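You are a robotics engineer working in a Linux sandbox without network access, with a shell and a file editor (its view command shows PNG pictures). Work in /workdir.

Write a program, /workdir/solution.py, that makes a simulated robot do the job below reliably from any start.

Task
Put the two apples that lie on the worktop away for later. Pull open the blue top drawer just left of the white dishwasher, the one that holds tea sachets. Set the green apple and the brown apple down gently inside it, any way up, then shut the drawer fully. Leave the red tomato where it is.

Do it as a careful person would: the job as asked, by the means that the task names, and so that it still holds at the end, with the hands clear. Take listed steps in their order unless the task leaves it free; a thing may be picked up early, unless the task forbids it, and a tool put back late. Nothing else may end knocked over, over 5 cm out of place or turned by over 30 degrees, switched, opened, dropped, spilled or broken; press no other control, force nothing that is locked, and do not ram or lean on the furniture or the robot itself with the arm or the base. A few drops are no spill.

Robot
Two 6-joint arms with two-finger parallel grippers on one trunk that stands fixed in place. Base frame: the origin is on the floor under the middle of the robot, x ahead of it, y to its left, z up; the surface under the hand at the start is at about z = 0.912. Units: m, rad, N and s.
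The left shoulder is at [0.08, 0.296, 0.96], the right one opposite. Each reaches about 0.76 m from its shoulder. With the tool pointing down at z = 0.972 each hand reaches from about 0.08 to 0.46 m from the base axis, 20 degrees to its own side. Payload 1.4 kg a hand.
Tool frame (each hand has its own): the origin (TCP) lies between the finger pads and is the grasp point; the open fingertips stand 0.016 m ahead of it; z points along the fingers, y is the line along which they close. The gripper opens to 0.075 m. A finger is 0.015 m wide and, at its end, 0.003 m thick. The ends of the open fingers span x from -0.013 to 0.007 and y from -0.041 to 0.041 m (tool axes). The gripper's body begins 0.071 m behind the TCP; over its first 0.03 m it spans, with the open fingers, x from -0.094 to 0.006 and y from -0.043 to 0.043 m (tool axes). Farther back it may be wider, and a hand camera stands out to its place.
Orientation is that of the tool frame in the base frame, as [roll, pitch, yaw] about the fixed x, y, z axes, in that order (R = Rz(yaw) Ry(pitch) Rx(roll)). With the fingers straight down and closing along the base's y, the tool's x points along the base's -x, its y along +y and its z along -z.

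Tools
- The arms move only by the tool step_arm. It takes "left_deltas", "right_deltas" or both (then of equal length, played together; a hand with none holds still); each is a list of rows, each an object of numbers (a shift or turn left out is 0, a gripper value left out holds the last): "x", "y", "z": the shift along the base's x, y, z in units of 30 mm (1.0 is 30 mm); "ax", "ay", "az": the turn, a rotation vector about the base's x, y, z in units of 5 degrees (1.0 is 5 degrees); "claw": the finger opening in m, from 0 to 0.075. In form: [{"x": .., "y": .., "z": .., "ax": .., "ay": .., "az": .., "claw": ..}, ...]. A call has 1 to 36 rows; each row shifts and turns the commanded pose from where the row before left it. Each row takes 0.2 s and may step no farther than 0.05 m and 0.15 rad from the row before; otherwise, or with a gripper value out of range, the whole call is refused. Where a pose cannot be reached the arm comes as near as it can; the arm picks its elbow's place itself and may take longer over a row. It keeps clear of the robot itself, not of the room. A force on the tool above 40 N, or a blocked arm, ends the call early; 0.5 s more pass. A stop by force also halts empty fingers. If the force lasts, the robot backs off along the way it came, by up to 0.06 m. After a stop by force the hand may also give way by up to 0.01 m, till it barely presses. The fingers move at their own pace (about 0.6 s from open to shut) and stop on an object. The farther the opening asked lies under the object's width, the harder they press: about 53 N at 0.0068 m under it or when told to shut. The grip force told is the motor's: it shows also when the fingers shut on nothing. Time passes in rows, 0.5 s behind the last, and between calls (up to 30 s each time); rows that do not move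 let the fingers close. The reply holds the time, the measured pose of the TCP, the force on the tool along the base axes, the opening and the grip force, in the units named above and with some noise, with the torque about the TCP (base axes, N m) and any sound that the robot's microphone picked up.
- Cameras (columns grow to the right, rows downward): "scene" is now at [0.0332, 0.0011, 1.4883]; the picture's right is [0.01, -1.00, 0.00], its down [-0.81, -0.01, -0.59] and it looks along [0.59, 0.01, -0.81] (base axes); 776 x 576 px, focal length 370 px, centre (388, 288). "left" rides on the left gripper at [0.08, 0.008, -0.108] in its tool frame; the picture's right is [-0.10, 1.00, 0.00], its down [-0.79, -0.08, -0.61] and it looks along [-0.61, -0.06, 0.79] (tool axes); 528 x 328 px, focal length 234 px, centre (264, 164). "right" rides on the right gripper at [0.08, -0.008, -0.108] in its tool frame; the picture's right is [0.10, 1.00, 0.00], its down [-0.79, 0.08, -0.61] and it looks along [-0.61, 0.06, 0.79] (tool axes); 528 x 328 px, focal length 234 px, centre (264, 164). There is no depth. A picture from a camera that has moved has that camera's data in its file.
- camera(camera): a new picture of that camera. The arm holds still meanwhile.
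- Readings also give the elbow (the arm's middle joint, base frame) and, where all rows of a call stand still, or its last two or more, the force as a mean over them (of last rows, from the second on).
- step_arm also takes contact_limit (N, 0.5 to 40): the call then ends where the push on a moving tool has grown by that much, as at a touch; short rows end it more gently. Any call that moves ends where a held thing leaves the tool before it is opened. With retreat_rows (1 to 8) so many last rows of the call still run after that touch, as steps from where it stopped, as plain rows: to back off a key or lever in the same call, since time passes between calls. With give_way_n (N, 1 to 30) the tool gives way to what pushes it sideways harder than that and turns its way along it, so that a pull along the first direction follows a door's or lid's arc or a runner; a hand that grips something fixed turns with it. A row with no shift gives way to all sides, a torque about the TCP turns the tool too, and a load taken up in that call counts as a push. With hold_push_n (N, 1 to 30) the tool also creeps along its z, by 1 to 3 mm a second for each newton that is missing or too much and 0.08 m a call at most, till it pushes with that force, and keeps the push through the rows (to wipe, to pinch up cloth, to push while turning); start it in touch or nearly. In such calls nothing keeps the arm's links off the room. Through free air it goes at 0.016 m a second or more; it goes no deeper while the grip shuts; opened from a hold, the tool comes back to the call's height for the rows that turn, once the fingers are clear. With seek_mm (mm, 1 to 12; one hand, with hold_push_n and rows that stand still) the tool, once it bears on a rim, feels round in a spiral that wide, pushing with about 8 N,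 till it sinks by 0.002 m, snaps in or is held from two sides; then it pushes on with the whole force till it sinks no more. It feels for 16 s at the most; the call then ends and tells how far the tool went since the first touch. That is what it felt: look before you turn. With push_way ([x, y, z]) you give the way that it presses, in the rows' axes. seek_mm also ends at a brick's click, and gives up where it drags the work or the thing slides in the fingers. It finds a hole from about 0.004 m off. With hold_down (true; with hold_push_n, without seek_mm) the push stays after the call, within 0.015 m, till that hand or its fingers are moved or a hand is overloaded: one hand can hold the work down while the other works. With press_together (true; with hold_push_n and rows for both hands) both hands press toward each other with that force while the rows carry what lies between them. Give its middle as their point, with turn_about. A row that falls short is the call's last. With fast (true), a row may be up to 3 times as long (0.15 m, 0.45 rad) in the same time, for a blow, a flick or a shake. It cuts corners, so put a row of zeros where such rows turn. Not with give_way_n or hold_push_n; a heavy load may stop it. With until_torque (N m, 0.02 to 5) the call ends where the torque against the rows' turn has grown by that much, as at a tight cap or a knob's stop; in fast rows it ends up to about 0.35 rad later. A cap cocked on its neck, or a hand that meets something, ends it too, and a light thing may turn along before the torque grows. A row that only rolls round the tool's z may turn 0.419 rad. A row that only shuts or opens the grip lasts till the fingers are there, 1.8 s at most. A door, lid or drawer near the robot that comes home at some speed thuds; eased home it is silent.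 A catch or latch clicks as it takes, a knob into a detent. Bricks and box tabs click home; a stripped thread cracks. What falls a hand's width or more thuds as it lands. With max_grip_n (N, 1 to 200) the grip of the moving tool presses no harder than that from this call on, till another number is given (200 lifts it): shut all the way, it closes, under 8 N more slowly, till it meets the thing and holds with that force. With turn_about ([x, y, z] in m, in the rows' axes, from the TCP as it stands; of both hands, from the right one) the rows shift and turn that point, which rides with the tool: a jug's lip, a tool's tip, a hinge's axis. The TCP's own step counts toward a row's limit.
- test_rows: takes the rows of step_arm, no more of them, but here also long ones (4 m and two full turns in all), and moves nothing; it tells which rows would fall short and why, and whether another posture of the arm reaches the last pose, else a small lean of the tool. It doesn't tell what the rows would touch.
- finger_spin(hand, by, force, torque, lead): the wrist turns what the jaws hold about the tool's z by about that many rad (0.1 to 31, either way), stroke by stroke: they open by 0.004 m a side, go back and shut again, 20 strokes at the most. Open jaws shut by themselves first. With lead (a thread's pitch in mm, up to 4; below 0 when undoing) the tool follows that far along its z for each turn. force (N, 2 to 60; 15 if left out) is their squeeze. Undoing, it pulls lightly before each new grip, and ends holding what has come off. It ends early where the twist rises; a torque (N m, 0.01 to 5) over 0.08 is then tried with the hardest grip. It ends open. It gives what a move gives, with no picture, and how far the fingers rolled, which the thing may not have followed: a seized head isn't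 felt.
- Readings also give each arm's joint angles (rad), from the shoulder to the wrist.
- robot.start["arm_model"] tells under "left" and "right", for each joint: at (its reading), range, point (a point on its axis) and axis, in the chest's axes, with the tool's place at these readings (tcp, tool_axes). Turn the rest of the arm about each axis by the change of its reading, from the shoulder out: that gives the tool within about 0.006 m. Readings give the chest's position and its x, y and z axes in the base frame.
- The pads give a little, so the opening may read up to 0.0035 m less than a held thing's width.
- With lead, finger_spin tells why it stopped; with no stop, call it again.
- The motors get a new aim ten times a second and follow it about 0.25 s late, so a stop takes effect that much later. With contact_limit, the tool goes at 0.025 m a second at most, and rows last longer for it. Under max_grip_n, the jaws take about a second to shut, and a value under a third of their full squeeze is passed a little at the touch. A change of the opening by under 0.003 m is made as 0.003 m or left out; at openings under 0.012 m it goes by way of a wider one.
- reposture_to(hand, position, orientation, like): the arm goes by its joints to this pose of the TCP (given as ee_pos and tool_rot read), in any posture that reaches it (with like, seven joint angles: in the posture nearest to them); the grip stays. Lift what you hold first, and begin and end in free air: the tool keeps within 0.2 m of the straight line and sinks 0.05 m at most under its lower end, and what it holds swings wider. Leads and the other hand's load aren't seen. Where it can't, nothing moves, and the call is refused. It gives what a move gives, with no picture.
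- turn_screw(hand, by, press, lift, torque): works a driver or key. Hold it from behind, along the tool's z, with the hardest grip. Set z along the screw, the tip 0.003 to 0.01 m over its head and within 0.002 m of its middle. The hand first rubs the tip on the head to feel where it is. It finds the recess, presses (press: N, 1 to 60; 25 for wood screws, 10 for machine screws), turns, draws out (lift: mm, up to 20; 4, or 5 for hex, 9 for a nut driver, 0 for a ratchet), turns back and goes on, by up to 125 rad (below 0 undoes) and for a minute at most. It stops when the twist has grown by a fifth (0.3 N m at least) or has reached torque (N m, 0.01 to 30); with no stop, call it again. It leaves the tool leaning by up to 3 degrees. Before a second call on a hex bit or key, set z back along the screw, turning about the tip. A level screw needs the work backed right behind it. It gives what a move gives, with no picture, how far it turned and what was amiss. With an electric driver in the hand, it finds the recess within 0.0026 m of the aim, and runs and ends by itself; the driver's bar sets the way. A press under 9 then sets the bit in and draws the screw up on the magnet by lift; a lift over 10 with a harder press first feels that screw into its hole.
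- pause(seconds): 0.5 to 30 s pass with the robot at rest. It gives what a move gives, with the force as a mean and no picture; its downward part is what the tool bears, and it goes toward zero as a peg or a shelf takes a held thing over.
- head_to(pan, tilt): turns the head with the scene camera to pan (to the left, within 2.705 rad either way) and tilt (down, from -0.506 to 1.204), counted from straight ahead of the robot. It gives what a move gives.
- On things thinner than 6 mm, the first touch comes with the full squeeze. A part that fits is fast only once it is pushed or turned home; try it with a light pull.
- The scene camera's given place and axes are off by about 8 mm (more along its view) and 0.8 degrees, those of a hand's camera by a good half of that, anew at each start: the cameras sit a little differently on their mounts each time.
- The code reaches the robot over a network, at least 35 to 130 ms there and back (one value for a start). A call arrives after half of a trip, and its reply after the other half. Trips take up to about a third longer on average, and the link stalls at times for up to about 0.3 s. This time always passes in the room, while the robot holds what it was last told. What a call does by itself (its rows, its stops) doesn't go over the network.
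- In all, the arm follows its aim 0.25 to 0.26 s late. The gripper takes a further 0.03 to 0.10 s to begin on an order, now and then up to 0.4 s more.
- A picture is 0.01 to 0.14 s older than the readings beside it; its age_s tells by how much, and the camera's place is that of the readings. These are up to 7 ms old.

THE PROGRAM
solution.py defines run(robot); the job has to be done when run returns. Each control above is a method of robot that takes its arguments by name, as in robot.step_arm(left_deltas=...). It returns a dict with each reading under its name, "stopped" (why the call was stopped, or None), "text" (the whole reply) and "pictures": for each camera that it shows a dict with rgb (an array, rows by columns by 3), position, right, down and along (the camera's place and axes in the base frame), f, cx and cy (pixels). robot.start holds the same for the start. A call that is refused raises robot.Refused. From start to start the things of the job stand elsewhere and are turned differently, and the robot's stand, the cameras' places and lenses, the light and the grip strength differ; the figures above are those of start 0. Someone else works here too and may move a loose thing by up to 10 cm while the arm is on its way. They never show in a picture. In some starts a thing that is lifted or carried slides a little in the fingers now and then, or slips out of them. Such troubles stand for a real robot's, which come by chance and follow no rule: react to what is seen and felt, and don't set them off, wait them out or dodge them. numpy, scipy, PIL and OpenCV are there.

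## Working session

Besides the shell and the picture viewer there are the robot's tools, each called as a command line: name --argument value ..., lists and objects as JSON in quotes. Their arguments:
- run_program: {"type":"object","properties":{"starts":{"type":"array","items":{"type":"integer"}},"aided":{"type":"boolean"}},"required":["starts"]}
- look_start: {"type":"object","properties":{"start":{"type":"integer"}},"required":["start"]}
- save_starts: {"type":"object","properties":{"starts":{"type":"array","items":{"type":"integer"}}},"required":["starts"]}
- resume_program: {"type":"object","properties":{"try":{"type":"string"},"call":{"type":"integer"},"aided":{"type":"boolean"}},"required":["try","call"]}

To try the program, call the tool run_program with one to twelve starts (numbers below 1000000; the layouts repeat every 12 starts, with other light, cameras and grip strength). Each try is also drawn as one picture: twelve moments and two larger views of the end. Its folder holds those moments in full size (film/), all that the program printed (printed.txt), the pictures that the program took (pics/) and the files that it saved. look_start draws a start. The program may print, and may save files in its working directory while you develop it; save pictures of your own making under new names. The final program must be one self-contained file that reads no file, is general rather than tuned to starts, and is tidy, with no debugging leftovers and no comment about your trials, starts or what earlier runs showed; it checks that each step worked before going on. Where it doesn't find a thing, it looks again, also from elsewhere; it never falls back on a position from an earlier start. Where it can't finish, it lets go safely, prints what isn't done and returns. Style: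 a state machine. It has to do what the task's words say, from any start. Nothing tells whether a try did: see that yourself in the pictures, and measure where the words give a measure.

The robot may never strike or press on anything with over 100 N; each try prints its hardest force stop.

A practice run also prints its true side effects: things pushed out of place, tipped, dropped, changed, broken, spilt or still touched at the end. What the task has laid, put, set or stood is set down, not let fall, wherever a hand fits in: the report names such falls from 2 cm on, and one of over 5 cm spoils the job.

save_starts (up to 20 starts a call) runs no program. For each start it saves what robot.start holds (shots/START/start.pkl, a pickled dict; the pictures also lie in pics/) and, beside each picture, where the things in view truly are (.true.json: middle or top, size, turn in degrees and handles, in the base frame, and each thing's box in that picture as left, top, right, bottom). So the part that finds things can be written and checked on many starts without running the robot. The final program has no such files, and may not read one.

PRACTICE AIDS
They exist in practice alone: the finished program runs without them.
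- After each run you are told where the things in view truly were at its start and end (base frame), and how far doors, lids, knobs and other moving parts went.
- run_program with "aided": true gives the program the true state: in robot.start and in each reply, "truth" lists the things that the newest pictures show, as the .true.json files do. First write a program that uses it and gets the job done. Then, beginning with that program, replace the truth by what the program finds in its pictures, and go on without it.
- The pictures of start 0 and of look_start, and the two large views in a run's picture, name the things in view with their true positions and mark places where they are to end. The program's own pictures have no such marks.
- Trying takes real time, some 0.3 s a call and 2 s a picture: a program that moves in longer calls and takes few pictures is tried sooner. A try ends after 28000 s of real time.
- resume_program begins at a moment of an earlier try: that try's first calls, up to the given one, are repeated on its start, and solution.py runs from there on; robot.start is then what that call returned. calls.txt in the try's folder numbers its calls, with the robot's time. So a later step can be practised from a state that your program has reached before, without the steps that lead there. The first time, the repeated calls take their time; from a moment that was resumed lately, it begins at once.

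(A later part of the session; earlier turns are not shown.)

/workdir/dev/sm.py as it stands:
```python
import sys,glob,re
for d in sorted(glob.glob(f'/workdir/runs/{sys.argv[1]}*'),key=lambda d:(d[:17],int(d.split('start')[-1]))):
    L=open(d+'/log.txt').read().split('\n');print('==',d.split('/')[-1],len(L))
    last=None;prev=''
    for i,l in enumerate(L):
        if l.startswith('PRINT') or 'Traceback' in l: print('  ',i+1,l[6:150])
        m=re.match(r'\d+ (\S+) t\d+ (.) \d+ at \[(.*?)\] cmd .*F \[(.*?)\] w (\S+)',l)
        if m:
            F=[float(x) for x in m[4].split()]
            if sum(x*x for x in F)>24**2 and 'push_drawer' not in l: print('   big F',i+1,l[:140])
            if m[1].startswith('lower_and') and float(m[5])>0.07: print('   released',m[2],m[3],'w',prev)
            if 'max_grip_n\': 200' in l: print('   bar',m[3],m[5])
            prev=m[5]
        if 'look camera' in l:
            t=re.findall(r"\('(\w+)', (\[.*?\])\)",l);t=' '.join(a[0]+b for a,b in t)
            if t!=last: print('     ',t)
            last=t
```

run_program --starts '[1,2,10,6]' --aided true

```text
start 1: the program ran to its end; ended at 198 s after 133 calls; force stops 0; side effects: none; picture: runs/024_start1/film.png
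truly, at the start (base frame, m): toaster drawer middle [0.776, -0.145, 0.771], slid to 0.0 (shut 0.0, open 0.34); greening apple middle [0.457, -0.482, 0.94], turned -49.0 degrees; russet apple middle [0.294, -0.554, 0.94], turned 50.0 degrees; dishwasher start button middle [0.194, -0.448, 0.806], slid to -0.0 (shut 0.0, open 0.002); dishwasher cancel button middle [0.24, -0.402, 0.806], slid to -0.0 (shut 0.0, open 0.002); dishwasher quick button middle [0.296, -0.346, 0.806], slid to -0.0 (shut 0.0, open 0.002); plum tomato middle [0.408, -0.648, 0.932], turned -134.0 degrees; dishwasher normal button middle [0.325, -0.317, 0.806], slid to -0.0 (shut 0.0, open 0.002); dishwasher heavy button middle [0.353, -0.289, 0.806], slid to -0.0 (shut 0.0, open 0.002); disposer switch middle [0.038, -0.626, 0.791], turned to -24.0 degrees (shut -24.0, open 24.0)
truly, at the end (base frame, m): toaster drawer middle [0.776, -0.144, 0.771], slid to 0.0001 (shut 0.0, open 0.34)
truly, parts that move: toaster drawer slides from 0 (shut) to 340 (open) mm: 0 at the start, 0 to 278.8 on the way, 0.1 at the end; dishwasher start button slides from 0 (shut) to 2 (open) mm: -0 at the start, -0 to -0 on the way, -0 at the end; dishwasher cancel button slides from 0 (shut) to 2 (open) mm: -0 at the start, -0 to -0 on the way, -0 at the end; dishwasher quick button slides from 0 (shut) to 2 (open) mm: -0 at the start, -0 to -0 on the way, -0 at the end; dishwasher normal button slides from 0 (shut) to 2 (open) mm: -0 at the start, -0 to -0 on the way, -0 at the end; dishwasher heavy button slides from 0 (shut) to 2 (open) mm: -0 at the start, -0 to -0 on the way, -0 at the end; disposer switch turns from -24 (shut) to 24 (open) degrees: -24 at the start, -24 to -24 on the way, -24 at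 the end; small pull-out board slides from 0 (shut) to 300 (open) mm: 0 at the start, 0 to 0 on the way, 0 at the end
done: both apples are in the shut drawer

start 2: the program ran to its end; ended at 235 s after 171 calls; force stops 0; side effects: none; picture: runs/024_start2/film.png
truly, at the start (base frame, m): toaster drawer middle [0.882, -0.109, 0.771], slid to 0.0 (shut 0.0, open 0.34); greening apple middle [0.622, -0.177, 0.94], turned 105.0 degrees; russet apple middle [0.573, -0.319, 0.94], turned 90.0 degrees; dishwasher cancel button middle [0.346, -0.367, 0.806], slid to -0.0 (shut 0.0, open 0.002); dishwasher quick button middle [0.402, -0.31, 0.806], slid to -0.0 (shut 0.0, open 0.002); dishwasher start button middle [0.3, -0.413, 0.806], slid to -0.0 (shut 0.0, open 0.002); dishwasher normal button middle [0.431, -0.282, 0.806], slid to -0.0 (shut 0.0, open 0.002); dishwasher heavy button middle [0.459, -0.254, 0.806], slid to -0.0 (shut 0.0, open 0.002); dishwasher door middle [0.425, -0.326, 0.508], turned to 0.0 degrees (shut 0.0, open 88.0); plum tomato middle [0.677, -0.45, 0.932], turned -134.0 degrees; pull-out pantry middle [0.591, 0.597, 0.806], slid to 0.0 (shut 0.0, open 0.5)
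truly, at the end (base frame, m): toaster drawer middle [0.882, -0.109, 0.771], slid to 0.0001 (shut 0.0, open 0.34); greening apple middle [0.936, -0.051, 0.782], turned 125.0 degrees; russet apple middle [0.801, -0.042, 0.781], turned 91.0 degrees; dishwasher start button middle [0.3, -0.413, 0.806], slid to -0.0 (shut 0.0, open 0.002); dishwasher cancel button middle [0.346, -0.367, 0.806], slid to -0.0 (shut 0.0, open 0.002); plum tomato middle [0.677, -0.45, 0.932], turned -134.0 degrees; dishwasher heavy button middle [0.459, -0.254, 0.806], slid to -0.0 (shut 0.0, open 0.002); tea sachet middle [0.752, -0.081, 0.749], turned -132.0 degrees; dishwasher normal button middle [0.431, -0.282, 0.806], slid to -0.0 (shut 0.0, open 0.002); tea sachet middle [0.804, -0.03, 0.749], turned -135.0 degrees; dishwasher quick button middle [0.402, -0.31, 0.806], slid to -0.0 (shut 0.0, open 0.002)
truly, parts that move: toaster drawer slides from 0 (shut) to 340 (open) mm: 0 at the start, 0 to 276.6 on the way, 0.1 at the end; dishwasher cancel button slides from 0 (shut) to 2 (open) mm: -0 at the start, -0 to -0 on the way, -0 at the end; dishwasher quick button slides from 0 (shut) to 2 (open) mm: -0 at the start, -0 to -0 on the way, -0 at the end; dishwasher start button slides from 0 (shut) to 2 (open) mm: -0 at the start, -0 to -0 on the way, -0 at the end; dishwasher normal button slides from 0 (shut) to 2 (open) mm: -0 at the start, -0 to -0 on the way, -0 at the end; dishwasher heavy button slides from 0 (shut) to 2 (open) mm: -0 at the start, -0 to -0 on the way, -0 at the end; dishwasher door turns from 0 (shut) to 88 (open) degrees: 0 at the start, 0 to 0 on the way, 0 at the end; pull-out pantry slides from 0 (shut) to 500 (open) mm: 0 at the start, 0 to 0 on the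 way, 0 at the end
done: both apples are in the shut drawer

start 10: the program ran to its end; ended at 216 s after 166 calls; force stops 0; side effects: none; picture: runs/024_start10/film.png
truly, at the start (base frame, m): toaster drawer middle [0.601, 0.496, 0.771], slid to 0.0 (shut 0.0, open 0.34); greening apple middle [0.495, 0.224, 0.94], turned 105.0 degrees; russet apple middle [0.602, 0.026, 0.94], turned 14.0 degrees; disposer switch middle [0.42, -0.366, 0.791], turned to -24.0 degrees (shut -24.0, open 24.0); dishwasher start button middle [0.404, -0.13, 0.806], slid to -0.0 (shut 0.0, open 0.002); dishwasher cancel button middle [0.404, -0.065, 0.806], slid to -0.0 (shut 0.0, open 0.002); dishwasher quick button middle [0.404, 0.015, 0.806], slid to -0.0 (shut 0.0, open 0.002); pull-out pantry middle [-0.105, 0.79, 0.806], slid to 0.0 (shut 0.0, open 0.5); dishwasher normal button middle [0.404, 0.055, 0.806], slid to -0.0 (shut 0.0, open 0.002); dishwasher heavy button middle [0.404, 0.095, 0.806], slid to -0.0 (shut 0.0, open 0.002); microwave door middle [0.556, 0.753, 1.054], turned to 0.0 degrees (shut 0.0, open 95.0)
truly, at the end (base frame, m): toaster drawer middle [0.601, 0.496, 0.771], slid to 0.0 (shut 0.0, open 0.34); greening apple middle [0.539, 0.551, 0.778], turned -109.0 degrees; russet apple middle [0.566, 0.449, 0.779], turned 112.0 degrees; microwave door middle [0.556, 0.753, 1.054], turned to 0.0 degrees (shut 0.0, open 95.0); disposer switch middle [0.42, -0.366, 0.791], turned to -24.0 degrees (shut -24.0, open 24.0); dishwasher start button middle [0.404, -0.13, 0.806], slid to -0.0 (shut 0.0, open 0.002); tea sachet middle [0.489, 0.569, 0.749], turned -88.0 degrees; dishwasher cancel button middle [0.404, -0.065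, 0.806], slid to -0.0 (shut 0.0, open 0.002); microwave four key middle [0.65, 0.584, 1.03], slid to -0.0 (shut 0.0, open 0.002); microwave seven key middle [0.65, 0.584, 1.008], slid to -0.0 (shut 0.0, open 0.002); microwave one key middle [0.65, 0.584, 1.053], slid to -0.0 (shut 0.0, open 0.002); microwave drink key middle [0.65, 0.584, 1.075], slid to -0.0 (shut 0.0, open 0.002); microwave stop key middle [0.65, 0.584, 0.963], slid to -0.0 (shut 0.0, open 0.002); microwave popcorn key middle [0.65, 0.584, 1.098], slid to -0.0 (shut 0.0, open 0.002); microwave five key middle [0.662, 0.566, 1.03], slid to -0.0 (shut 0.0, open 0.002); microwave eight key middle [0.662, 0.566, 1.008], slid to -0.0 (shut 0.0, open 0.002)
truly, parts that move: toaster drawer slides from 0 (shut) to 340 (open) mm: 0 at the start, 0 to 231.7 on the way, 0 at the end; disposer switch turns from -24 (shut) to 24 (open) degrees: -24 at the start, -24 to -24 on the way, -24 at the end; dishwasher start button slides from 0 (shut) to 2 (open) mm: -0 at the start, -0 to -0 on the way, -0 at the end; dishwasher cancel button slides from 0 (shut) to 2 (open) mm: -0 at the start, -0 to -0 on the way, -0 at the end; dishwasher quick button slides from 0 (shut) to 2 (open) mm: -0 at the start, -0 to -0 on the way, -0 at the end; pull-out pantry slides from 0 (shut) to 500 (open) mm: 0 at the start, 0 to 0 on the way, 0 at the end; dishwasher normal button slides from 0 (shut) to 2 (open) mm: -0 at the start, -0 to -0 on the way, -0 at the end; dishwasher heavy button slides from 0 (shut) to 2 (open) mm: -0 at the start, -0 to -0 on the way, -0 at the end
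carry: the left arm was stopped: stopped in row 8 (left hand): the held thing left the tool; the commanded pose is now the measured one
done: both apples are in the shut drawer

start 6: the program ran to its end; ended at 185 s after 128 calls; force stops 1, the hardest at 40 N; side effects: none; picture: runs/024_start6/film.png
truly, at the start (base frame, m): toaster drawer middle [0.847, -0.145, 0.771], slid to 0.0 (shut 0.0, open 0.34); greening apple middle [0.404, -0.402, 0.94], turned 61.0 degrees; dishwasher quick button middle [0.367, -0.346, 0.806], slid to -0.0 (shut 0.0, open 0.002); dishwasher normal button middle [0.395, -0.317, 0.806], slid to -0.0 (shut 0.0, open 0.002); dishwasher cancel button middle [0.31, -0.402, 0.806], slid to -0.0 (shut 0.0, open 0.002); dishwasher heavy button middle [0.424, -0.289, 0.806], slid to -0.0 (shut 0.0, open 0.002); dishwasher start button middle [0.264, -0.448, 0.806], slid to -0.0 (shut 0.0, open 0.002); pull-out pantry middle [0.555, 0.562, 0.806], slid to -0.0 (shut 0.0, open 0.5); dishwasher door middle [0.39, -0.362, 0.508], turned to 0.0 degrees (shut 0.0, open 88.0); disposer switch middle [0.109, -0.626, 0.791], turned to -24.0 degrees (shut -24.0, open 24.0); plum tomato middle [0.472, -0.655, 0.932], turned -134.0 degrees
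truly, at the end (base frame, m): toaster drawer middle [0.847, -0.144, 0.771], slid to 0.0002 (shut 0.0, open 0.34); plum tomato middle [0.472, -0.655, 0.932], turned -134.0 degrees; dishwasher heavy button middle [0.424, -0.289, 0.806], slid to -0.0 (shut 0.0, open 0.002); dishwasher normal button middle [0.395, -0.317, 0.806], slid to -0.0 (shut 0.0, open 0.002); dishwasher start button middle [0.264, -0.448, 0.806], slid to -0.0 (shut 0.0, open 0.002); dishwasher cancel button middle [0.31, -0.402, 0.806], slid to -0.0 (shut 0.0, open 0.002); dishwasher quick button middle [0.367, -0.346, 0.806], slid to -0.0 (shut 0.0, open 0.002)
truly, parts that move: toaster drawer slides from 0 (shut) to 340 (open) mm: 0 at the start, 0 to 282.9 on the way, 0.2 at the end; dishwasher quick button slides from 0 (shut) to 2 (open) mm: -0 at the start, -0 to -0 on the way, -0 at the end; dishwasher normal button slides from 0 (shut) to 2 (open) mm: -0 at the start, -0 to -0 on the way, -0 at the end; dishwasher cancel button slides from 0 (shut) to 2 (open) mm: -0 at the start, -0 to -0 on the way, -0 at the end; dishwasher heavy button slides from 0 (shut) to 2 (open) mm: -0 at the start, -0 to -0 on the way, -0 at the end; dishwasher start button slides from 0 (shut) to 2 (open) mm: -0 at the start, -0 to -0 on the way, -0 at the end; pull-out pantry slides from 0 (shut) to 500 (open) mm: -0 at the start, -0 to -0 on the way, -0 at the end; dishwasher door turns from 0 (shut) to 88 (open) degrees: 0 at the start, 0 to 0 on the way, 0 at the end
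push_drawer: stopped in row 1 (left hand): the force on the tool passed its limit at 40 N (the readings are from after the stop); the commanded pose is now the measured one
done: both apples are in the shut drawer
```

```bash
cd /workdir; python3 dev/sm.py 024; grep -n "Pull\|calibrate\|front_seen" runs/024_start10/log.txt | cut -c1-160; n=$(grep -n "held thing left" runs/024_start10/log.txt | head -1 | cut -d: -f1); sed -n "$((n-16)),$((n+22))p" runs/024_start10/log.txt | cut -c1-230; tail -32 runs/024_start6/log.txt | cut -c1-200
```

```text
== 024_start1 209
      t[0.212, 0.0, 0.771] g[0.224, -0.464, 0.94] r[0.16, -0.63, 0.94]
   bar  0.0042 -0.0239  0.7793 0.0076
      t[-0.067, 0.001, 0.771] g[0.224, -0.464, 0.94] r[0.16, -0.63, 0.94]
      t[-0.067, 0.001, 0.771] g[-0.046, -0.034, 0.779] r[0.16, -0.63, 0.94]
      t[-0.067, 0.001, 0.771] g[-0.046, -0.034, 0.779] r[-0.142, -0.04, 0.779]
      t[0.211, 0.001, 0.771] g[0.232, -0.034, 0.779] r[0.135, -0.04, 0.779]
   208 done: both apples are in the shut drawer
== 024_start2 274
      t[0.212, 0.002, 0.771] g[0.076, -0.23, 0.94] r[0.142, -0.365, 0.94]
   bar  0.001  -0.0229  0.7818 0.0088
      t[-0.064, 0.002, 0.771] g[0.076, -0.23, 0.94] r[0.142, -0.365, 0.94]
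      t[-0.065, 0.001, 0.771] g[-0.067, 0.082, 0.782] r[0.142, -0.365, 0.94]
      t[-0.065, 0.001, 0.771] g[-0.067, 0.082, 0.782] r[0.056, -0.303, 0.94]
      t[-0.065, 0.001, 0.771] g[-0.067, 0.082, 0.782] r[-0.169, -0.008, 0.781]
   bar -0.2793 -0.0247  0.7794 0.0091
      t[0.212, 0.002, 0.771] g[0.209, 0.081, 0.782] r[0.107, -0.008, 0.781]
   273 done: both apples are in the shut drawer
== 024_start6 205
      t[0.213, -0.0, 0.771] g[0.08, -0.495, 0.94] r[0.183, -0.603, 0.94]
   big F 38 23 take_handle t42 l 7 at [-0.0019 -0.028   0.7821] cmd [ 22.6  14.8 -12.8] got [ 14.9  11.3 -10.3] F [-26.  -9.  10.] w 0.0276 0.1   
   bar -0.0006 -0.0278  0.7848 0.0151
      t[-0.066, 0.001, 0.771] g[0.08, -0.495, 0.94] r[0.183, -0.603, 0.94]
      t[-0.064, 0.001, 0.771] g[-0.048, -0.04, 0.779] r[0.183, -0.603, 0.94]
      t[-0.064, 0.001, 0.771] g[-0.028, -0.036, 0.779] r[-0.122, -0.041, 0.779]
   194 push_drawer: stopped in row 1 (left hand): the force on the tool passed its limit at 40 N (the readings are from after the stop); the commanded 
      t[0.212, 0.0, 0.771] g[0.248, -0.037, 0.779] r[0.154, -0.042, 0.779]
   204 done: both apples are in the shut drawer
== 024_start10 268
      t[0.212, -0.0, 0.771] g[0.106, -0.272, 0.94] r[0.213, -0.47, 0.94]
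   bar 0.0023 0.014  0.7857 0.0071
      t[-0.02, -0.0, 0.771] g[0.106, -0.272, 0.94] r[0.213, -0.47, 0.94]
   97 carry: the left arm was stopped: stopped in row 8 (left hand): the held thing left the tool; the commanded pose is now the measured one
      t[-0.018, -0.0, 0.771] g[0.052, -0.14, 0.941] r[0.213, -0.47, 0.94]
      t[-0.018, -0.0, 0.771] g[-0.082, 0.054, 0.78] r[0.213, -0.47, 0.94]
      t[-0.018, -0.0, 0.771] g[-0.081, 0.054, 0.78] r[-0.057, -0.047, 0.779]
   bar -0.2299  0.019   0.7942 0.0071
      t[0.212, -0.0, 0.771] g[0.15, 0.055, 0.778] r[0.177, -0.047, 0.779]
   267 done: both apples are in the shut drawer
7:    Pull left 0.23 -1.0 [0.0002 0.012  0.7892] [ 55.  75. -10. -10.] 1.9s
8:    Pull right 0.0 1.0 [ 0.0008 -0.024   0.7807] [ 20.  20. -35. -35.] 0.4s
23:    front_seen ((([-13.7,  -3.2,  -7.3]), ([ 0.8, -1.8,  4. ])), (0.7)) 1.2s
24:    calibrate left [-0. 15.  6.] -> [2. 1. 0.] [ 0.2  1.2 -0.1  3.8  0.9 -1.1] [-1. -1. -2.] 0.005
25:    Pull left 0.23 -1.0 [0.0002 0.012  0.7892] [ 55.  75. -10. -10.] 1.8s
34:    front_seen ((([-1.5, -0.5,  2.7]), ([0.3, 0.4, 0.8])), (0.72)) 1.2s
35:    calibrate left [ 2.  1. -2.] -> [ 1.  1. -1.] [ 0.3  1.2  0.   3.7  0.9 -1.3] [-1. -1. -1.] 0.005
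71:    calibrate left [  5.  -2. -10.] -> [ 3. -1. -8.] [ 0.2  1.  -0.1  3.9  1.3 -1.5] [-2. -1.  1.] [0.004, 0.004, 0.0025]
78:    calibrate left [ 4. -3. -8.] -> [ 4. -2. -8.] [ 0.2  0.9 -0.1  4.   1.3 -1.5] [-2. -1.  1.] [0.004, 0.004, 0.0025]
84:    calibrate left [ 3. -1. -6.] -> [ 3. -2. -6.] [ 0.2  1.  -0.1  3.9  1.2 -1.5] [-2. -1.  0.] [0.004, 0.004, 0.0025]
118:    calibrate left [-0. -1. -5.] -> [-0. -1. -3.] [ 0.1  0.9 -0.1  3.8  1.5 -1.6] [-2. -1.  2.] [0.004, 0.004, 0.0025]
124:    calibrate left [ 2. -1. -6.] -> [ 1. -1. -5.] [ 0.1  0.9 -0.2  4.   1.6 -1.6] [-2. -1.  2.] [0.004, 0.004, 0.0025]
132:    calibrate left [  4.  -3. -10.] -> [ 4. -3. -9.] [ 0.1  0.8 -0.2  4.2  1.7 -1.7] [-2. -1.  3.] [0.004, 0.004, 0.0025]
182:    calibrate left [ 9. -3. -5.] -> [ 7. -4. -3.] [-0.   0.5 -0.3  4.3  1.8 -1.8] [-3. -0.  3.] [0.004, 0.004, 0.0025]
187:    calibrate left [ 7. -4. -2.] -> [ 7. -4. -3.] [-0.   0.6 -0.2  4.2  1.7 -1.8] [-3. -0.  3.] [0.004, 0.004, 0.0025]
192:    calibrate left [ 6. -3. -2.] -> [ 6. -3. -2.] [-0.   0.6 -0.2  4.2  1.7 -1.8] [-3. -0.  3.] [0.004, 0.004, 0.0025]
49 pick t68 l 1 at [ 0.1002 -0.2699  0.9523] cmd [-0.9  1.3 -5.6] got [-0.8  1.3 -6.4] F [1. 1. 2.] w 0.075 0.1   
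50 sight_apple<pick camera left [('toaste', [-0.018, -0.0, 0.771]), ('greeni', [0.106, -0.272, 0.94]), ('russet', [0.213, -0.47, 0.94])]
    hand_mounting (([ 1.6929, -3.033 , -0.0572]), (1.0)) 0.3s
    apple_near (([ 0.1083, -0.2763,  0.9377]), ([-0.0047,  0.0002,  0.0173]), ([0.65, 0.86, 0.75, 0.71, 0.02, 0.61])) 0.2s
    calibrate left [ 3. -1. -6.] -> [ 3. -2. -6.] [ 0.2  1.  -0.1  3.9  1.2 -1.5] [-2. -1.  0.] [0.004, 0.004, 0.0025]
51 pick t70 l 3 at [ 0.106  -0.2743  0.9355] cmd [  4.9  -4.  -18.2] got [  5.5  -4.4 -16.6] F [0. 1. 3.] w 0.075 0.1   
52 pick t71 l 1 at [ 0.106  -0.274   0.9355] cmd [0. 0. 0.] got [0.  0.3 0. ] F [-1.  1.  2.] w 0.0626 27.3 {'max_grip_n': 30}  
53 pick t73 l 4 at [ 0.1007 -0.2713  0.96  ] cmd [-2.5  2.5 34.7] got [-5.   2.8 24. ] F [-10.   1.  -6.] w 0.0626 27.6   
54 pick t74 l 2 at [ 0.1028 -0.2719  0.9659] cmd [ 2.5 -0.3 10.7] got [ 2.1 -0.5  6.1] F [-3.  0. -3.] w 0.0626 27.4   
55 sight_held_apple<carry camera left [('toaste', [-0.018, -0.0, 0.771]), ('greeni', [0.103, -0.271, 0.969]), ('russet', [0.213, -0.47, 0.94])]
    hand_mounting (([ 1.4635, -2.2663, -2.0017]), (0.7)) 0.3s
    apple_near (([ 0.1038, -0.2719,  0.9698]), ([-0.002 ,  0.0006, -0.0034]), ([0.71, 0.81, 0.77, 0.71, 0.08, 0.75])) 0.2s
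56 carry camera scene [('toaste', [-0.018, -0.0, 0.771]), ('greeni', [0.103, -0.271, 0.969]), ('russet', [0.213, -0.47, 0.94])]
    fruit_on_worktop {'green apple': ([ 0.1283, -0.2646,  0.944 ]), 'brown apple': ([ 0.2116, -0.4694,  0.9439]), 'tomato': ([ 0.302, -0.392,  0.933])} 0.4s
    route (([ 0.27,  0.29,  1.51,  1.02, -0.02,  0.03]), 0.025) 0.1s
    route (([ 0.76,  0.14,  1.8 ,  0.89,  0.26, -0.81]), 0.029) 0.5s
57 carry t78 l 23 at [ 0.065  -0.1422  0.9784] cmd [-187.9  327.5  -24.9] got [-36.9 134.9  12.1] F [-0.  1.  1.] w 0.0399 0.0  stopped in row 8 (left hand): the held thing left the tool; the commanded pose is now the measured one
PRINT carry: the left arm was stopped: stopped in row 8 (left hand): the held thing left the tool; the commanded pose is now the measured one
58 recover t79 l 1 at [ 0.0671 -0.1426  0.9793] cmd [0. 0. 0.] got [ 2.  -0.5  1.1] F [-1. -1. -0.] w 0.0748 0.2   
59 recover t80 l 5 at [ 0.0483 -0.1438  1.0187] cmd [-16.4   0.4  46.9] got [-18.5  -1.1  39. ] F [ 0. -0. -2.] w 0.0748 0.2   
    route (([ 0.6, -0.6,  1.8,  1. ,  0. ,  0. ]), 0.02) 0.1s
60 travel<park<look t83 l 8 at [-0.125  -0.0639  1.1398] cmd [-177.8   83.8  122.3] got [-177.2   83.7  131.3] F [ 0. -1. -1.] w 0.0748 0.0   
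61 look camera scene [('toaste', [-0.018, -0.0, 0.771]), ('greeni', [0.052, -0.14, 0.941]), ('russet', [0.213, -0.47, 0.94])]
    drawer_gap (None, (0.31458527)) 0.1s
    drawer_opening ((0.2309999999999998), (0.2309999999999998)) 0.0s
    fruit_on_worktop {'green apple': ([ 0.0531, -0.1416,  0.9439]), 'brown apple': ([ 0.2116, -0.4693,  0.9439]), 'tomato': ([ 0.302, -0.386,  0.933])} 0.4s
    apples_in_drawer ({}, [0.19, 0.21]) 0.2s
    drawer_spot ('left', ([-0.084,  0.06 ,  0.783]), (0.017)) 2.6s
    drawer_spot ('right', ([-0.124, -0.06 ,  0.783]), (-inf)) 0.1s
62 pick t87 l 1 at [-0.1253 -0.0634  1.1397] cmd [0. 0. 0.] got [-0.3  0.5 -0.1] F [0. 0. 1.] w 0.0748 0.0   
    route (([ 0.23,  0.35,  1.16,  1.4 , -0.21,  0.61]), 0.057) 0.1s
63 travel<pick t90 l 11 at [ 0.029  -0.1254  1.0385] cmd [ 161.1  -66.7 -113. ] got [ 158.9  -64.7 -112.1] F [2. 1. 0.] w 0.0748 0.1   
64 pick t91 l 1 at [ 0.0317 -0.1272  1.0375] cmd [ 2.2 -2.  -0.9] got [ 2.8 -1.9 -1.2] F [-6. -1. -4.] w 0.0748 0.1   
65 pick camera scene [('toaste', [-0.018, -0.0, 0.771]), ('greeni', [0.052, -0.14, 0.941]), ('russet', [0.213, -0.47, 0.94])]
    fruit_on_worktop {'green apple': ([ 0.0528, -0.142 ,  0.9439]), 'brown apple': ([ 0.2114, -0.4692,  0.9439]), 'tomato': ([ 0.302, -0.392,  0.933])} 0.4s
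66 sight_apple<pick camera left [('toaste', [-0.018, -0.0, 0.771]), ('greeni', [0.052, -0.14, 0.941]), ('russet', [0.213, -0.47, 0.94])]
    hand_mounting (([ 1.5175, -3.2397, -0.2897]), (0.8)) 0.3s
    apple_near (([ 0.0526, -0.1429,  0.9392]), ([0.0005, 0.0001, 0.1017]), ([0.83, 0.75, 1.  , 0.86, 0.  , 0.8 ])) 0.2s
    calibrate left [-0. -1. -5.] -> [-0. -1. -3.] [ 0.1  0.9 -0.1  3.8  1.5 -1.6] [-2. -1.  2.] [0.004, 0.004, 0.0025]
108 set_down t154 r 6 at [-0.1272 -0.0445  0.8376] cmd [-0.6 -7.8 58. ] got [-0.3 -7.6 55.2] F [ -2. -11.  -2.] w 0.0749 0.0   
109 set_down t156 r 7 at [-0.1333 -0.0693  0.9344] cmd [ -5.6 -26.6  98.1] got [ -5.  -24.7  96.9] F [-0. -4. -2.] w 0.0749 0.0   
    route (([-0.8, -0.3,  1.4,  1.1,  0. , -0. ]), 0.055) 2.0s
110 travel<park<look t163 r 22 at [ 0.0592 -0.6804  1.2221] cmd [ 189.4 -594.9  272.6] got [ 189.2 -592.4  286. ] F [2. 2. 2.] w 0.0749 0.0   
111 look camera scene [('toaste', [-0.064, 0.001, 0.771]), ('greeni', [-0.028, -0.036, 0.779]), ('russet', [-0.122, -0.041, 0.779])]
    drawer_gap (None, (0.23865737)) 0.0s
    drawer_opening ((0.27599999999999975), (0.27599999999999975)) 0.0s
    fruit_on_worktop {'tomato': ([ 0.296, -0.62 ,  0.933])} 0.3s
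    apples_in_drawer ({'green apple': ([-0.025, -0.033,  0.783]), 'brown apple': ([-0.121, -0.039,  0.783])}, [0.99, 0.88]) 0.2s
112 slide<push_drawer t166 l 5 at [-0.2227 -0.0275  0.7819] cmd [60.  -0.5  0.4] got [57.8 -1.8  0.8] F [-7. -3.  6.] w 0.0125 56.2   
113 slide<push_drawer t167 l 5 at [-0.1658 -0.027   0.7828] cmd [59.9 -0.6  0.5] got [56.9  0.1  1.4] F [-4. -3.  1.] w 0.0125 56.4   
114 slide<push_drawer t169 l 5 at [-0.1056 -0.0266  0.7835] cmd [59.8 -0.7  0.6] got [59.8 -0.2  1.2] F [-8. -4.  5.] w 0.0122 55.9   
115 slide<push_drawer t170 l 5 at [-0.0445 -0.0273  0.7843] cmd [59.9 -0.4  0.5] got [61.  -1.1  1.4] F [-4. -2.  2.] w 0.0122 56.1   
116 slide<push_drawer t171 l 2 at [-0.0306 -0.0275  0.7844] cmd [14.  -0.1  0.1] got [13.9 -0.3  0.2] F [-11.  -3.   5.] w 0.0122 56.1   
117 slide<push_drawer t172 l 3 at [-0.0179 -0.0275  0.7847] cmd [12.  -0.1  0.1] got [12.7 -0.1  0.5] F [-9. -3.  3.] w 0.0122 56.6   
118 slide<push_drawer t173 l 2 at [-0.013  -0.0274  0.7847] cmd [ 4.4 -0.   0. ] got [4.9 0.1 0. ] F [-4. -1.  2.] w 0.0122 56.2   
119 slide<push_drawer t174 l 1 at [-0.0078 -0.028   0.7851] cmd [ 4. -0.  0.] got [ 5.2 -0.7  0.5] F [-1. -1.  2.] w 0.0122 55.5   
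120 slide<push_drawer t175 l 1 at [-0.0046 -0.0286  0.7847] cmd [ 4. -0.  0.] got [ 3.2 -0.6 -0.4] F [-12.  -3.   5.] w 0.0122 56.0   
121 slide<push_drawer t176 l 1 at [-0.004  -0.0278  0.7848] cmd [ 4. -0.  0.] got [0.6 0.8 0.1] F [-18.  -5.   6.] w 0.012 56.3   
122 slide<push_drawer t176 l 1 at [-0.0043 -0.0282  0.7849] cmd [ 4. -0.  0.] got [-0.2 -0.4  0. ] F [-28.  -8.  11.] w 0.0122 56.3   
123 slide<push_drawer t177 l 1 at [-0.0062 -0.0298  0.7863] cmd [ 8.9 -0.1  0.1] got [-1.8 -1.3  1.4] F [ 1. -3.  2.] w 0.0104 56.4  stopped in row 1 (left hand): the force on the tool passed its limi
PRINT push_drawer: stopped in row 1 (left hand): the force on the tool passed its limit at 40 N (the readings are from after the stop); the commanded pose is now the measured one
124 let_go_of_handle<recover t178 l 1 at [-0.0026 -0.0318  0.7877] cmd [0. 0. 0.] got [ 3.6 -2.2  1.4] F [ 4.  0. -1.] w 0.0281 0.1   
125 let_go_of_handle<recover t180 l 6 at [-0.0363 -0.0467  0.7944] cmd [-30.7 -18.6  20.2] got [-34.  -14.6   6.4] F [ 7.  2. -4.] w 0.0281 0.1   
126 let_go_of_handle<recover t181 l 2 at [-0.0347 -0.0507  0.8069] cmd [ 3.3 -4.  13.8] got [ 1.7 -3.8 12.6] F [12.  0. -6.] w 0.0281 0.0   
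    route (([-0.6,  0. ,  2.2,  0. ,  0. ,  0. ]), 0.019) 0.2s
127 travel<park<look t185 l 14 at [-0.238  -0.1637  0.9631] cmd [-217.  -109.1  144.4] got [-209.8 -111.1  156.5] F [ 4.  0. -0.] w 0.0281 0.1   
128 look camera scene [('toaste', [0.212, 0.0, 0.771]), ('greeni', [0.248, -0.037, 0.779]), ('russet', [0.154, -0.042, 0.779])]
    drawer_gap ((-0.0005000000000000039), (0.85769147)) 0.1s
    fruit_on_worktop {'tomato': ([ 0.296, -0.62 ,  0.933])} 0.4s
    apples_in_drawer ({}, [0.99, 0.88]) 0.0s
PRINT done: both apples are in the shut drawer
```

View /workdir/runs/024_start10/film.png

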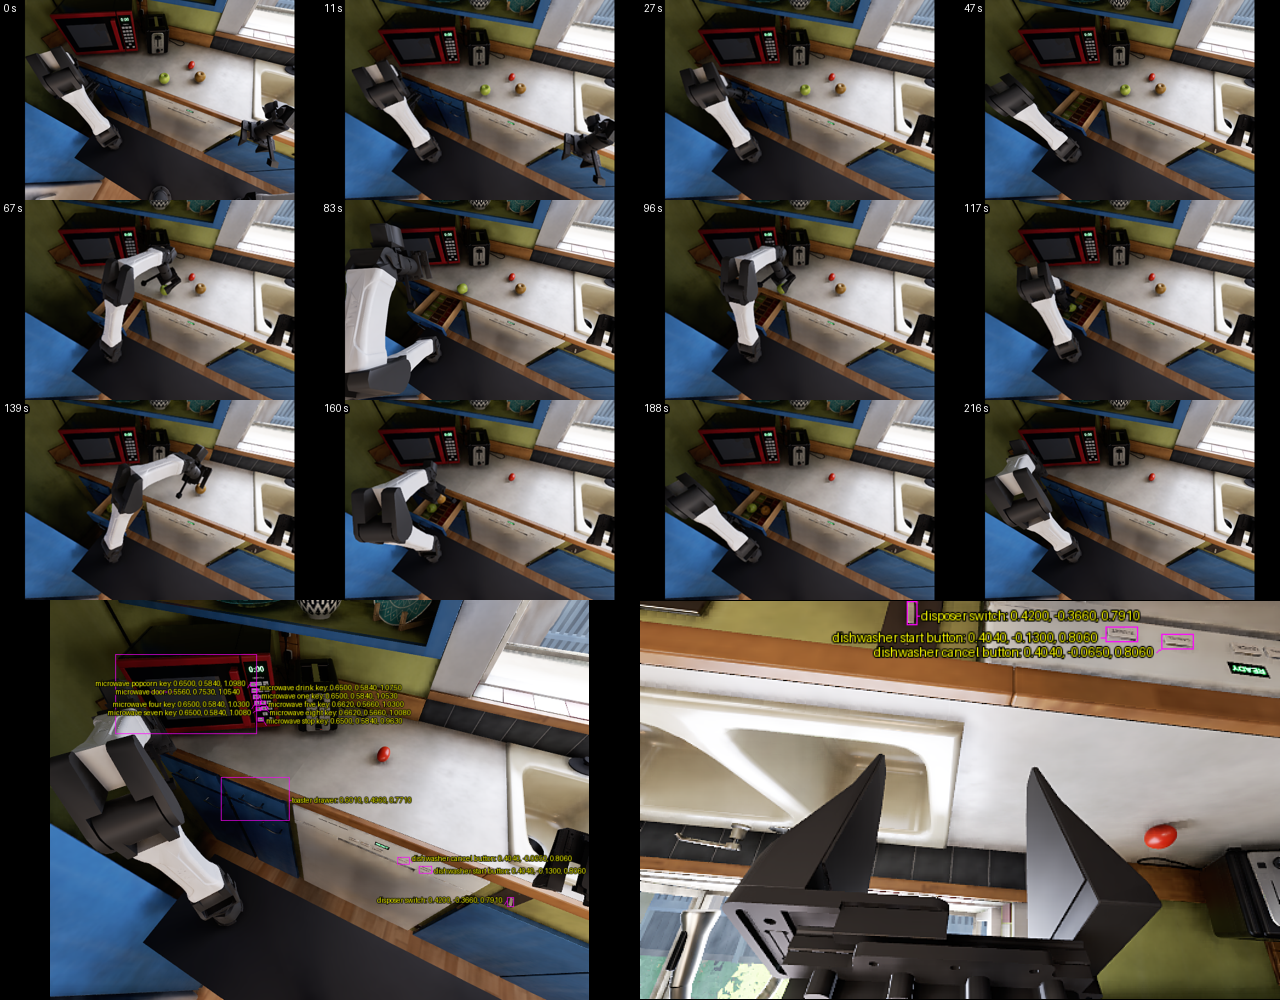

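```bash
cd /workdir; sed -n 1,52p runs/024_start6/log.txt | cut -c1-200; for s in 1 2 10; do grep -n "front_seen\|calibrate left\|take_handle" runs/024_start$s/log.txt | cut -c1-160 | head -8; done
```

```text
    hand_mounting (([-0.1014,  0.8089,  6.1126]), (0.9833333333333333)) 0.3s
    hand_mounting (([-3.2166,  0.9957,  6.4985]), (0.7666666666666667)) 0.3s
2 survey camera scene None
4 survey camera scene None
6 survey camera scene None
    find_kitchen (([0.6961, 0.0054, 0.    ]), (-44.8428342288133), (0.9769230769230769)) 2.7s
    Pull left 0.28 1.0 [ 0.0008 -0.024   0.7807] [35. 35. 30. 35.] 3.4s
    Pull right 0.0 1.0 [ 0.0008 -0.024   0.7807] [ 20.  20. -35. -35.] 0.6s
    route (([-0.4, -0. ,  1.8,  1.2, -0. ,  0. ]), 0.006) 0.1s
8 travel<park<look t16 l 8 at [-0.4158 -0.1412  0.981 ] cmd [-43.8 -75.9  96.6] got [-43.7 -75.8  97.1] F [3. 2. 2.] w 0.0749 0.0   
    route (([-0.8, -0.3,  1.4,  1.1,  0. ,  0. ]), -0.034) 0.3s
9 travel<park<look t20 r 15 at [ 0.0629 -0.6714  1.1912] cmd [ 127.6 -178.5  315.6] got [ 124.6 -177.3  312.3] F [-1.  1. -2.] w 0.0749 0.1   
10 look camera scene [('toaste', [0.213, -0.0, 0.771]), ('greeni', [0.08, -0.495, 0.94]), ('russet', [0.183, -0.603, 0.94])]
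    drawer_gap ((-4.336808689942018e-18), (1.0000001)) 0.1s
    fruit_on_worktop {'green apple': ([ 0.0804, -0.4955,  0.9439]), 'brown apple': ([ 0.185 , -0.6019,  0.9439]), 'tomato': ([ 0.296, -0.62 ,  0.933])} 0.4s
11 find_handle t22 l 1 at [-0.4162 -0.1411  0.9801] cmd [0. 0. 0.] got [-0.4  0.2 -0.8] F [0. 1. 1.] w 0.0278 0.1   
    route (([-0.69,  0.99,  1.52, -0.37,  0.44,  1.62]), 0.053) 0.1s
12 travel<face_handle<find_handle t26 l 18 at [-0.0661 -0.0707  0.8286] cmd [ 350.8   68.5 -151.3] got [ 349.2   67.8 -149.1] F [-6. -0.  3.] w 0.0278 0.0   
13 face_handle<find_handle t27 l 1 at [-0.0646 -0.0701  0.8264] cmd [ 1.6  0.7 -2.2] got [ 1.5  0.6 -2.2] F [-5. -0.  3.] w 0.0278 0.1   
14 sight_handle<find_handle camera left [('toaste', [0.213, -0.0, 0.771]), ('greeni', [0.08, -0.495, 0.94]), ('russet', [0.183, -0.603, 0.94])]
    hand_mounting (([-1.148 , -1.1301,  8.1535]), (0.7)) 0.2s
    front_seen ((([-10.7,   1.1,  11.7]), ([ 0.3, -0.9,  0.7])), (0.82)) 1.1s
    calibrate left [13. -4. -8.] -> [ 5. -0. -1.] [ 0.2  1.3  0.1 -0.8  2.  -1.9] [-2.  2. -1.] 0.005
    Pull left 0.28 1.0 [ 0.0008 -0.024   0.7807] [30. 30. 30. 35.] 2.6s
    route (([-0.68,  1.04,  1.53, -0.49,  0.39,  1.65]), 0.05) 0.1s
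15 travel<face_handle<find_handle t32 l 1 at [-0.0623 -0.0713  0.8225] cmd [  8.2  -0.2 -11.1] got [ 9.2 -1.  -8.6] F [-4. -0.  2.] w 0.0278 0.1   
16 face_handle<find_handle t32 l 1 at [-0.0604 -0.0719  0.8224] cmd [-1.   0.8 -2.5] got [ 1.8 -0.7  0. ] F [ 0. -0.  2.] w 0.0278 0.1   
17 face_handle<find_handle t33 l 1 at [-0.0619 -0.07    0.8213] cmd [-2.8  1.5 -2.5] got [-1.5  1.9 -1.2] F [-0. -1.  1.] w 0.0278 0.0   
    route (([-0.64,  1.25,  1.19, -0.37,  0.35,  1.67]), 0.008) 0.1s
18 travel<face_handle<find_handle t36 l 10 at [-0.0283 -0.0385  0.7911] cmd [ 40.2  26.8 -25. ] got [ 34.   31.2 -30.1] F [ 1. -0.  0.] w 0.0278 0.0   
19 face_handle<find_handle t37 l 1 at [-0.0205 -0.0424  0.7994] cmd [ 6.2 -4.4  5.1] got [ 7.7 -3.9  8.4] F [-6. -1.  4.] w 0.0278 0.0   
20 sight_handle<find_handle camera left [('toaste', [0.213, -0.0, 0.771]), ('greeni', [0.08, -0.495, 0.94]), ('russet', [0.183, -0.603, 0.94])]
    hand_mounting (([-1.3525, -1.1921, 10.4777]), (0.8)) 0.3s
    front_seen ((([-2.2,  0.9,  1. ]), ([-0.2, -0.1, -1.2])), (0.73)) 1.2s
    calibrate left [ 2. -1. -0.] -> [ 1. -1. -0.] [ 0.3  1.4  0.1 -0.9  1.9 -1.4] [-3.  3. -1.] 0.005
21 take_handle t39 l 1 at [-0.0173 -0.0409  0.793 ] cmd [ 3.4  3.4 -7. ] got [ 4.1  0.7 -6.3] F [-11.  -1.   4.] w 0.0278 0.1   
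22 take_handle t40 l 1 at [-0.0166 -0.0392  0.7923] cmd [-0.7  2.7 -0.7] got [ 0.7  1.7 -0.7] F [-6. -1.  2.] w 0.0278 0.1   
23 take_handle t42 l 7 at [-0.0019 -0.028   0.7821] cmd [ 22.6  14.8 -12.8] got [ 14.9  11.3 -10.3] F [-26.  -9.  10.] w 0.0276 0.1   
24 take_handle t43 l 1 at [-0.0006 -0.0278  0.7848] cmd [0. 0. 0.] got [1.3 0.3 2.8] F [-18.  -9.  10.] w 0.0151 56.2 {'max_grip_n': 200}  
25 slide<pull_drawer t44 l 5 at [-0.0296 -0.0282  0.7844] cmd [-49.9   0.3  -0.5] got [-29.1  -0.5  -0.3] F [11.  3.  0.] w 0.0122 56.7   
26 slide<pull_drawer t46 l 5 at [-0.0796 -0.0275  0.7838] cmd [-49.9   0.3  -0.5] got [-49.8   1.1  -1.1] F [ 8.  1. -0.] w 0.0122 56.3   
27 slide<pull_drawer t48 l 5 at [-0.1299 -0.0267  0.783 ] cmd [-49.9   0.3  -0.4] got [-50.2   1.1  -1.3] F [ 9.  2. -1.] w 0.0122 55.9   
28 slide<pull_drawer t49 l 5 at [-0.1746 -0.0282  0.7826] cmd [-49.7   0.8  -0.5] got [-44.4  -1.   -0.8] F [ 6.  2. -1.] w 0.0122 56.2   
29 slide<pull_drawer t51 l 5 at [-0.2273 -0.0269  0.7821] cmd [-50.    0.4  -0.4] got [-52.5   1.8  -1. ] F [4. 3. 0.] w 0.0122 55.4   
30 pull_drawer camera scene [('toaste', [-0.01, 0.0, 0.771]), ('greeni', [0.08, -0.495, 0.94]), ('russet', [0.183, -0.603, 0.94])]
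    drawer_gap (None, (0.5308807)) 0.1s
    drawer_opening ((0.2219999999999998), (0.22663073631449854)) 0.0s
31 slide<pull_drawer t52 l 1 at [-0.2363 -0.0266  0.7821] cmd [-10.    0.1  -0.1] got [-9.1  0.3 -0.1] F [ 4.  1. -0.] w 0.0122 55.8   
32 slide<pull_drawer t52 l 1 at [-0.2474 -0.0267  0.7817] cmd [-10.    0.1  -0.1] got [-11.    0.   -0.5] F [4. 1. 0.] w 0.0122 55.8   
33 slide<pull_drawer t53 l 1 at [-0.2569 -0.0264  0.7815] cmd [-10.    0.1  -0.1] got [-9.5  0.4 -0.2] F [ 3. -0.  1.] w 0.0122 55.9   
34 slide<pull_drawer t54 l 1 at [-0.2678 -0.0265  0.7814] cmd [-10.    0.1  -0.1] got [-10.9   0.   -0.2] F [ 4. -0.  1.] w 0.0122 55.1   
35 slide<pull_drawer t55 l 1 at [-0.2785 -0.0263  0.7813] cmd [-10.    0.1  -0.1] got [-10.7   0.2  -0.2] F [ 4. -0.  0.] w 0.0122 56.0   
22:    front_seen ((([ -6.5, -24.7, -17. ]), ([ 5.1, -1. , -5.8])), (0.7)) 1.3s
23:    calibrate left [ 3. -4. 30.] -> [2. 1. 1.] [-0.3  1.3 -0.   5.3 -0.9  2.7] [-1.  0. -2.] 0.005
34:    front_seen ((([ 3. , -0.5,  2.2]), ([ 0.7,  0.6, -1.5])), (0.72)) 1.0s
35:    calibrate left [ 3. -1. -2.] -> [ 2. -1. -1.] [-0.2  1.3  0.   5.2 -0.8  3.5] [-2.  1. -1.] 0.005
36:21 take_handle t41 l 1 at [-0.0159 -0.0417  0.7918] cmd [  4.2   2.6 -11.7] got [  1.   -1.  -17.2] F [-7. -1.  2.] w 0.0283 0.1   
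37:22 take_handle t42 l 1 at [-0.0091 -0.0386  0.8014] cmd [3.3 3.6 5.5] got [6.3 3.2 9.9] F [-1. -1. -0.] w 0.0283 0.1   
38:23 take_handle t42 l 1 at [-0.0095 -0.038   0.8007] cmd [-3.   0.4 -4.4] got [-0.4  0.6 -0.7] F [ 1. -1.  2.] w 0.0283 0.0   
39:24 take_handle t43 l 1 at [-0.011  -0.0382  0.7982] cmd [-2.7 -0.3 -3.7] got [-1.3 -0.2 -2.7] F [-4. -1.  3.] w 0.0283 0.0   
22:    front_seen ((([-7.3,  6.5, 13.6]), ([-0.9, -1. ,  1.8])), (0.84)) 1.2s
23:    calibrate left [17.  0. -2.] -> [5. 1. 0.] [-0.   1.5  0.1 -0.7  1.6 -3. ] [-3.  2. -2.] 0.005
33:    front_seen ((([-3.8,  0.1, -1.8]), ([ 0.6, -0.6, -1.1])), (0.76)) 1.1s
34:    calibrate left [-3.  2.  2.] -> [-2.  1.  1.] [-0.2  1.5  0.1 -0.4  2.  -2.7] [-3.  1. -2.] 0.005
35:20 take_handle t42 l 1 at [-0.0187 -0.0434  0.7925] cmd [-2.2  9.4 -1.7] got [-0.8  4.4 -1.6] F [-5. -2.  2.] w 0.0281 0.0   
36:21 take_handle t43 l 1 at [-0.0192 -0.0359  0.7937] cmd [-1.3  5.  -0.1] got [-0.4  7.5  1.2] F [-10.  -5.   5.] w 0.0281 0.2   
37:22 take_handle t43 l 1 at [-0.0189 -0.0369  0.794 ] cmd [-0.9 -2.5 -1.3] got [ 0.3 -1.   0.3] F [-1. -1.  2.] w 0.0281 0.2   
38:23 take_handle t44 l 1 at [-0.0192 -0.0371  0.7932] cmd [-1.2 -1.5 -1.6] got [-0.4 -0.2 -0.8] F [-1. -1.  2.] w 0.0281 0.1   
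23:    front_seen ((([-13.7,  -3.2,  -7.3]), ([ 0.8, -1.8,  4. ])), (0.7)) 1.2s
24:    calibrate left [-0. 15.  6.] -> [2. 1. 0.] [ 0.2  1.2 -0.1  3.8  0.9 -1.1] [-1. -1. -2.] 0.005
34:    front_seen ((([-1.5, -0.5,  2.7]), ([0.3, 0.4, 0.8])), (0.72)) 1.2s
35:    calibrate left [ 2.  1. -2.] -> [ 1.  1. -1.] [ 0.3  1.2  0.   3.7  0.9 -1.3] [-1. -1. -1.] 0.005
36:21 take_handle t33 l 1 at [-0.0139  0.0179  0.8107] cmd [  5.9  -2.1 -10.1] got [ 5.7 -1.7 -8.9] F [-2. -2.  3.] w 0.0281 0.1   
37:22 take_handle t35 l 7 at [0.0006 0.0123 0.7851] cmd [ 17.2  -5.5 -23.9] got [ 14.7  -5.7 -25.4] F [-3. -3.  1.] w 0.0281 0.2   
38:23 take_handle t36 l 1 at [0.0023 0.014  0.7857] cmd [0. 0. 0.] got [1.7 1.7 0.6] F [-3. -2.  3.] w 0.0071 56.4 {'max_grip_n': 200}  
71:    calibrate left [  5.  -2. -10.] -> [ 3. -1. -8.] [ 0.2  1.  -0.1  3.9  1.3 -1.5] [-2. -1.  1.] [0.004, 0.004, 0.0025]
```

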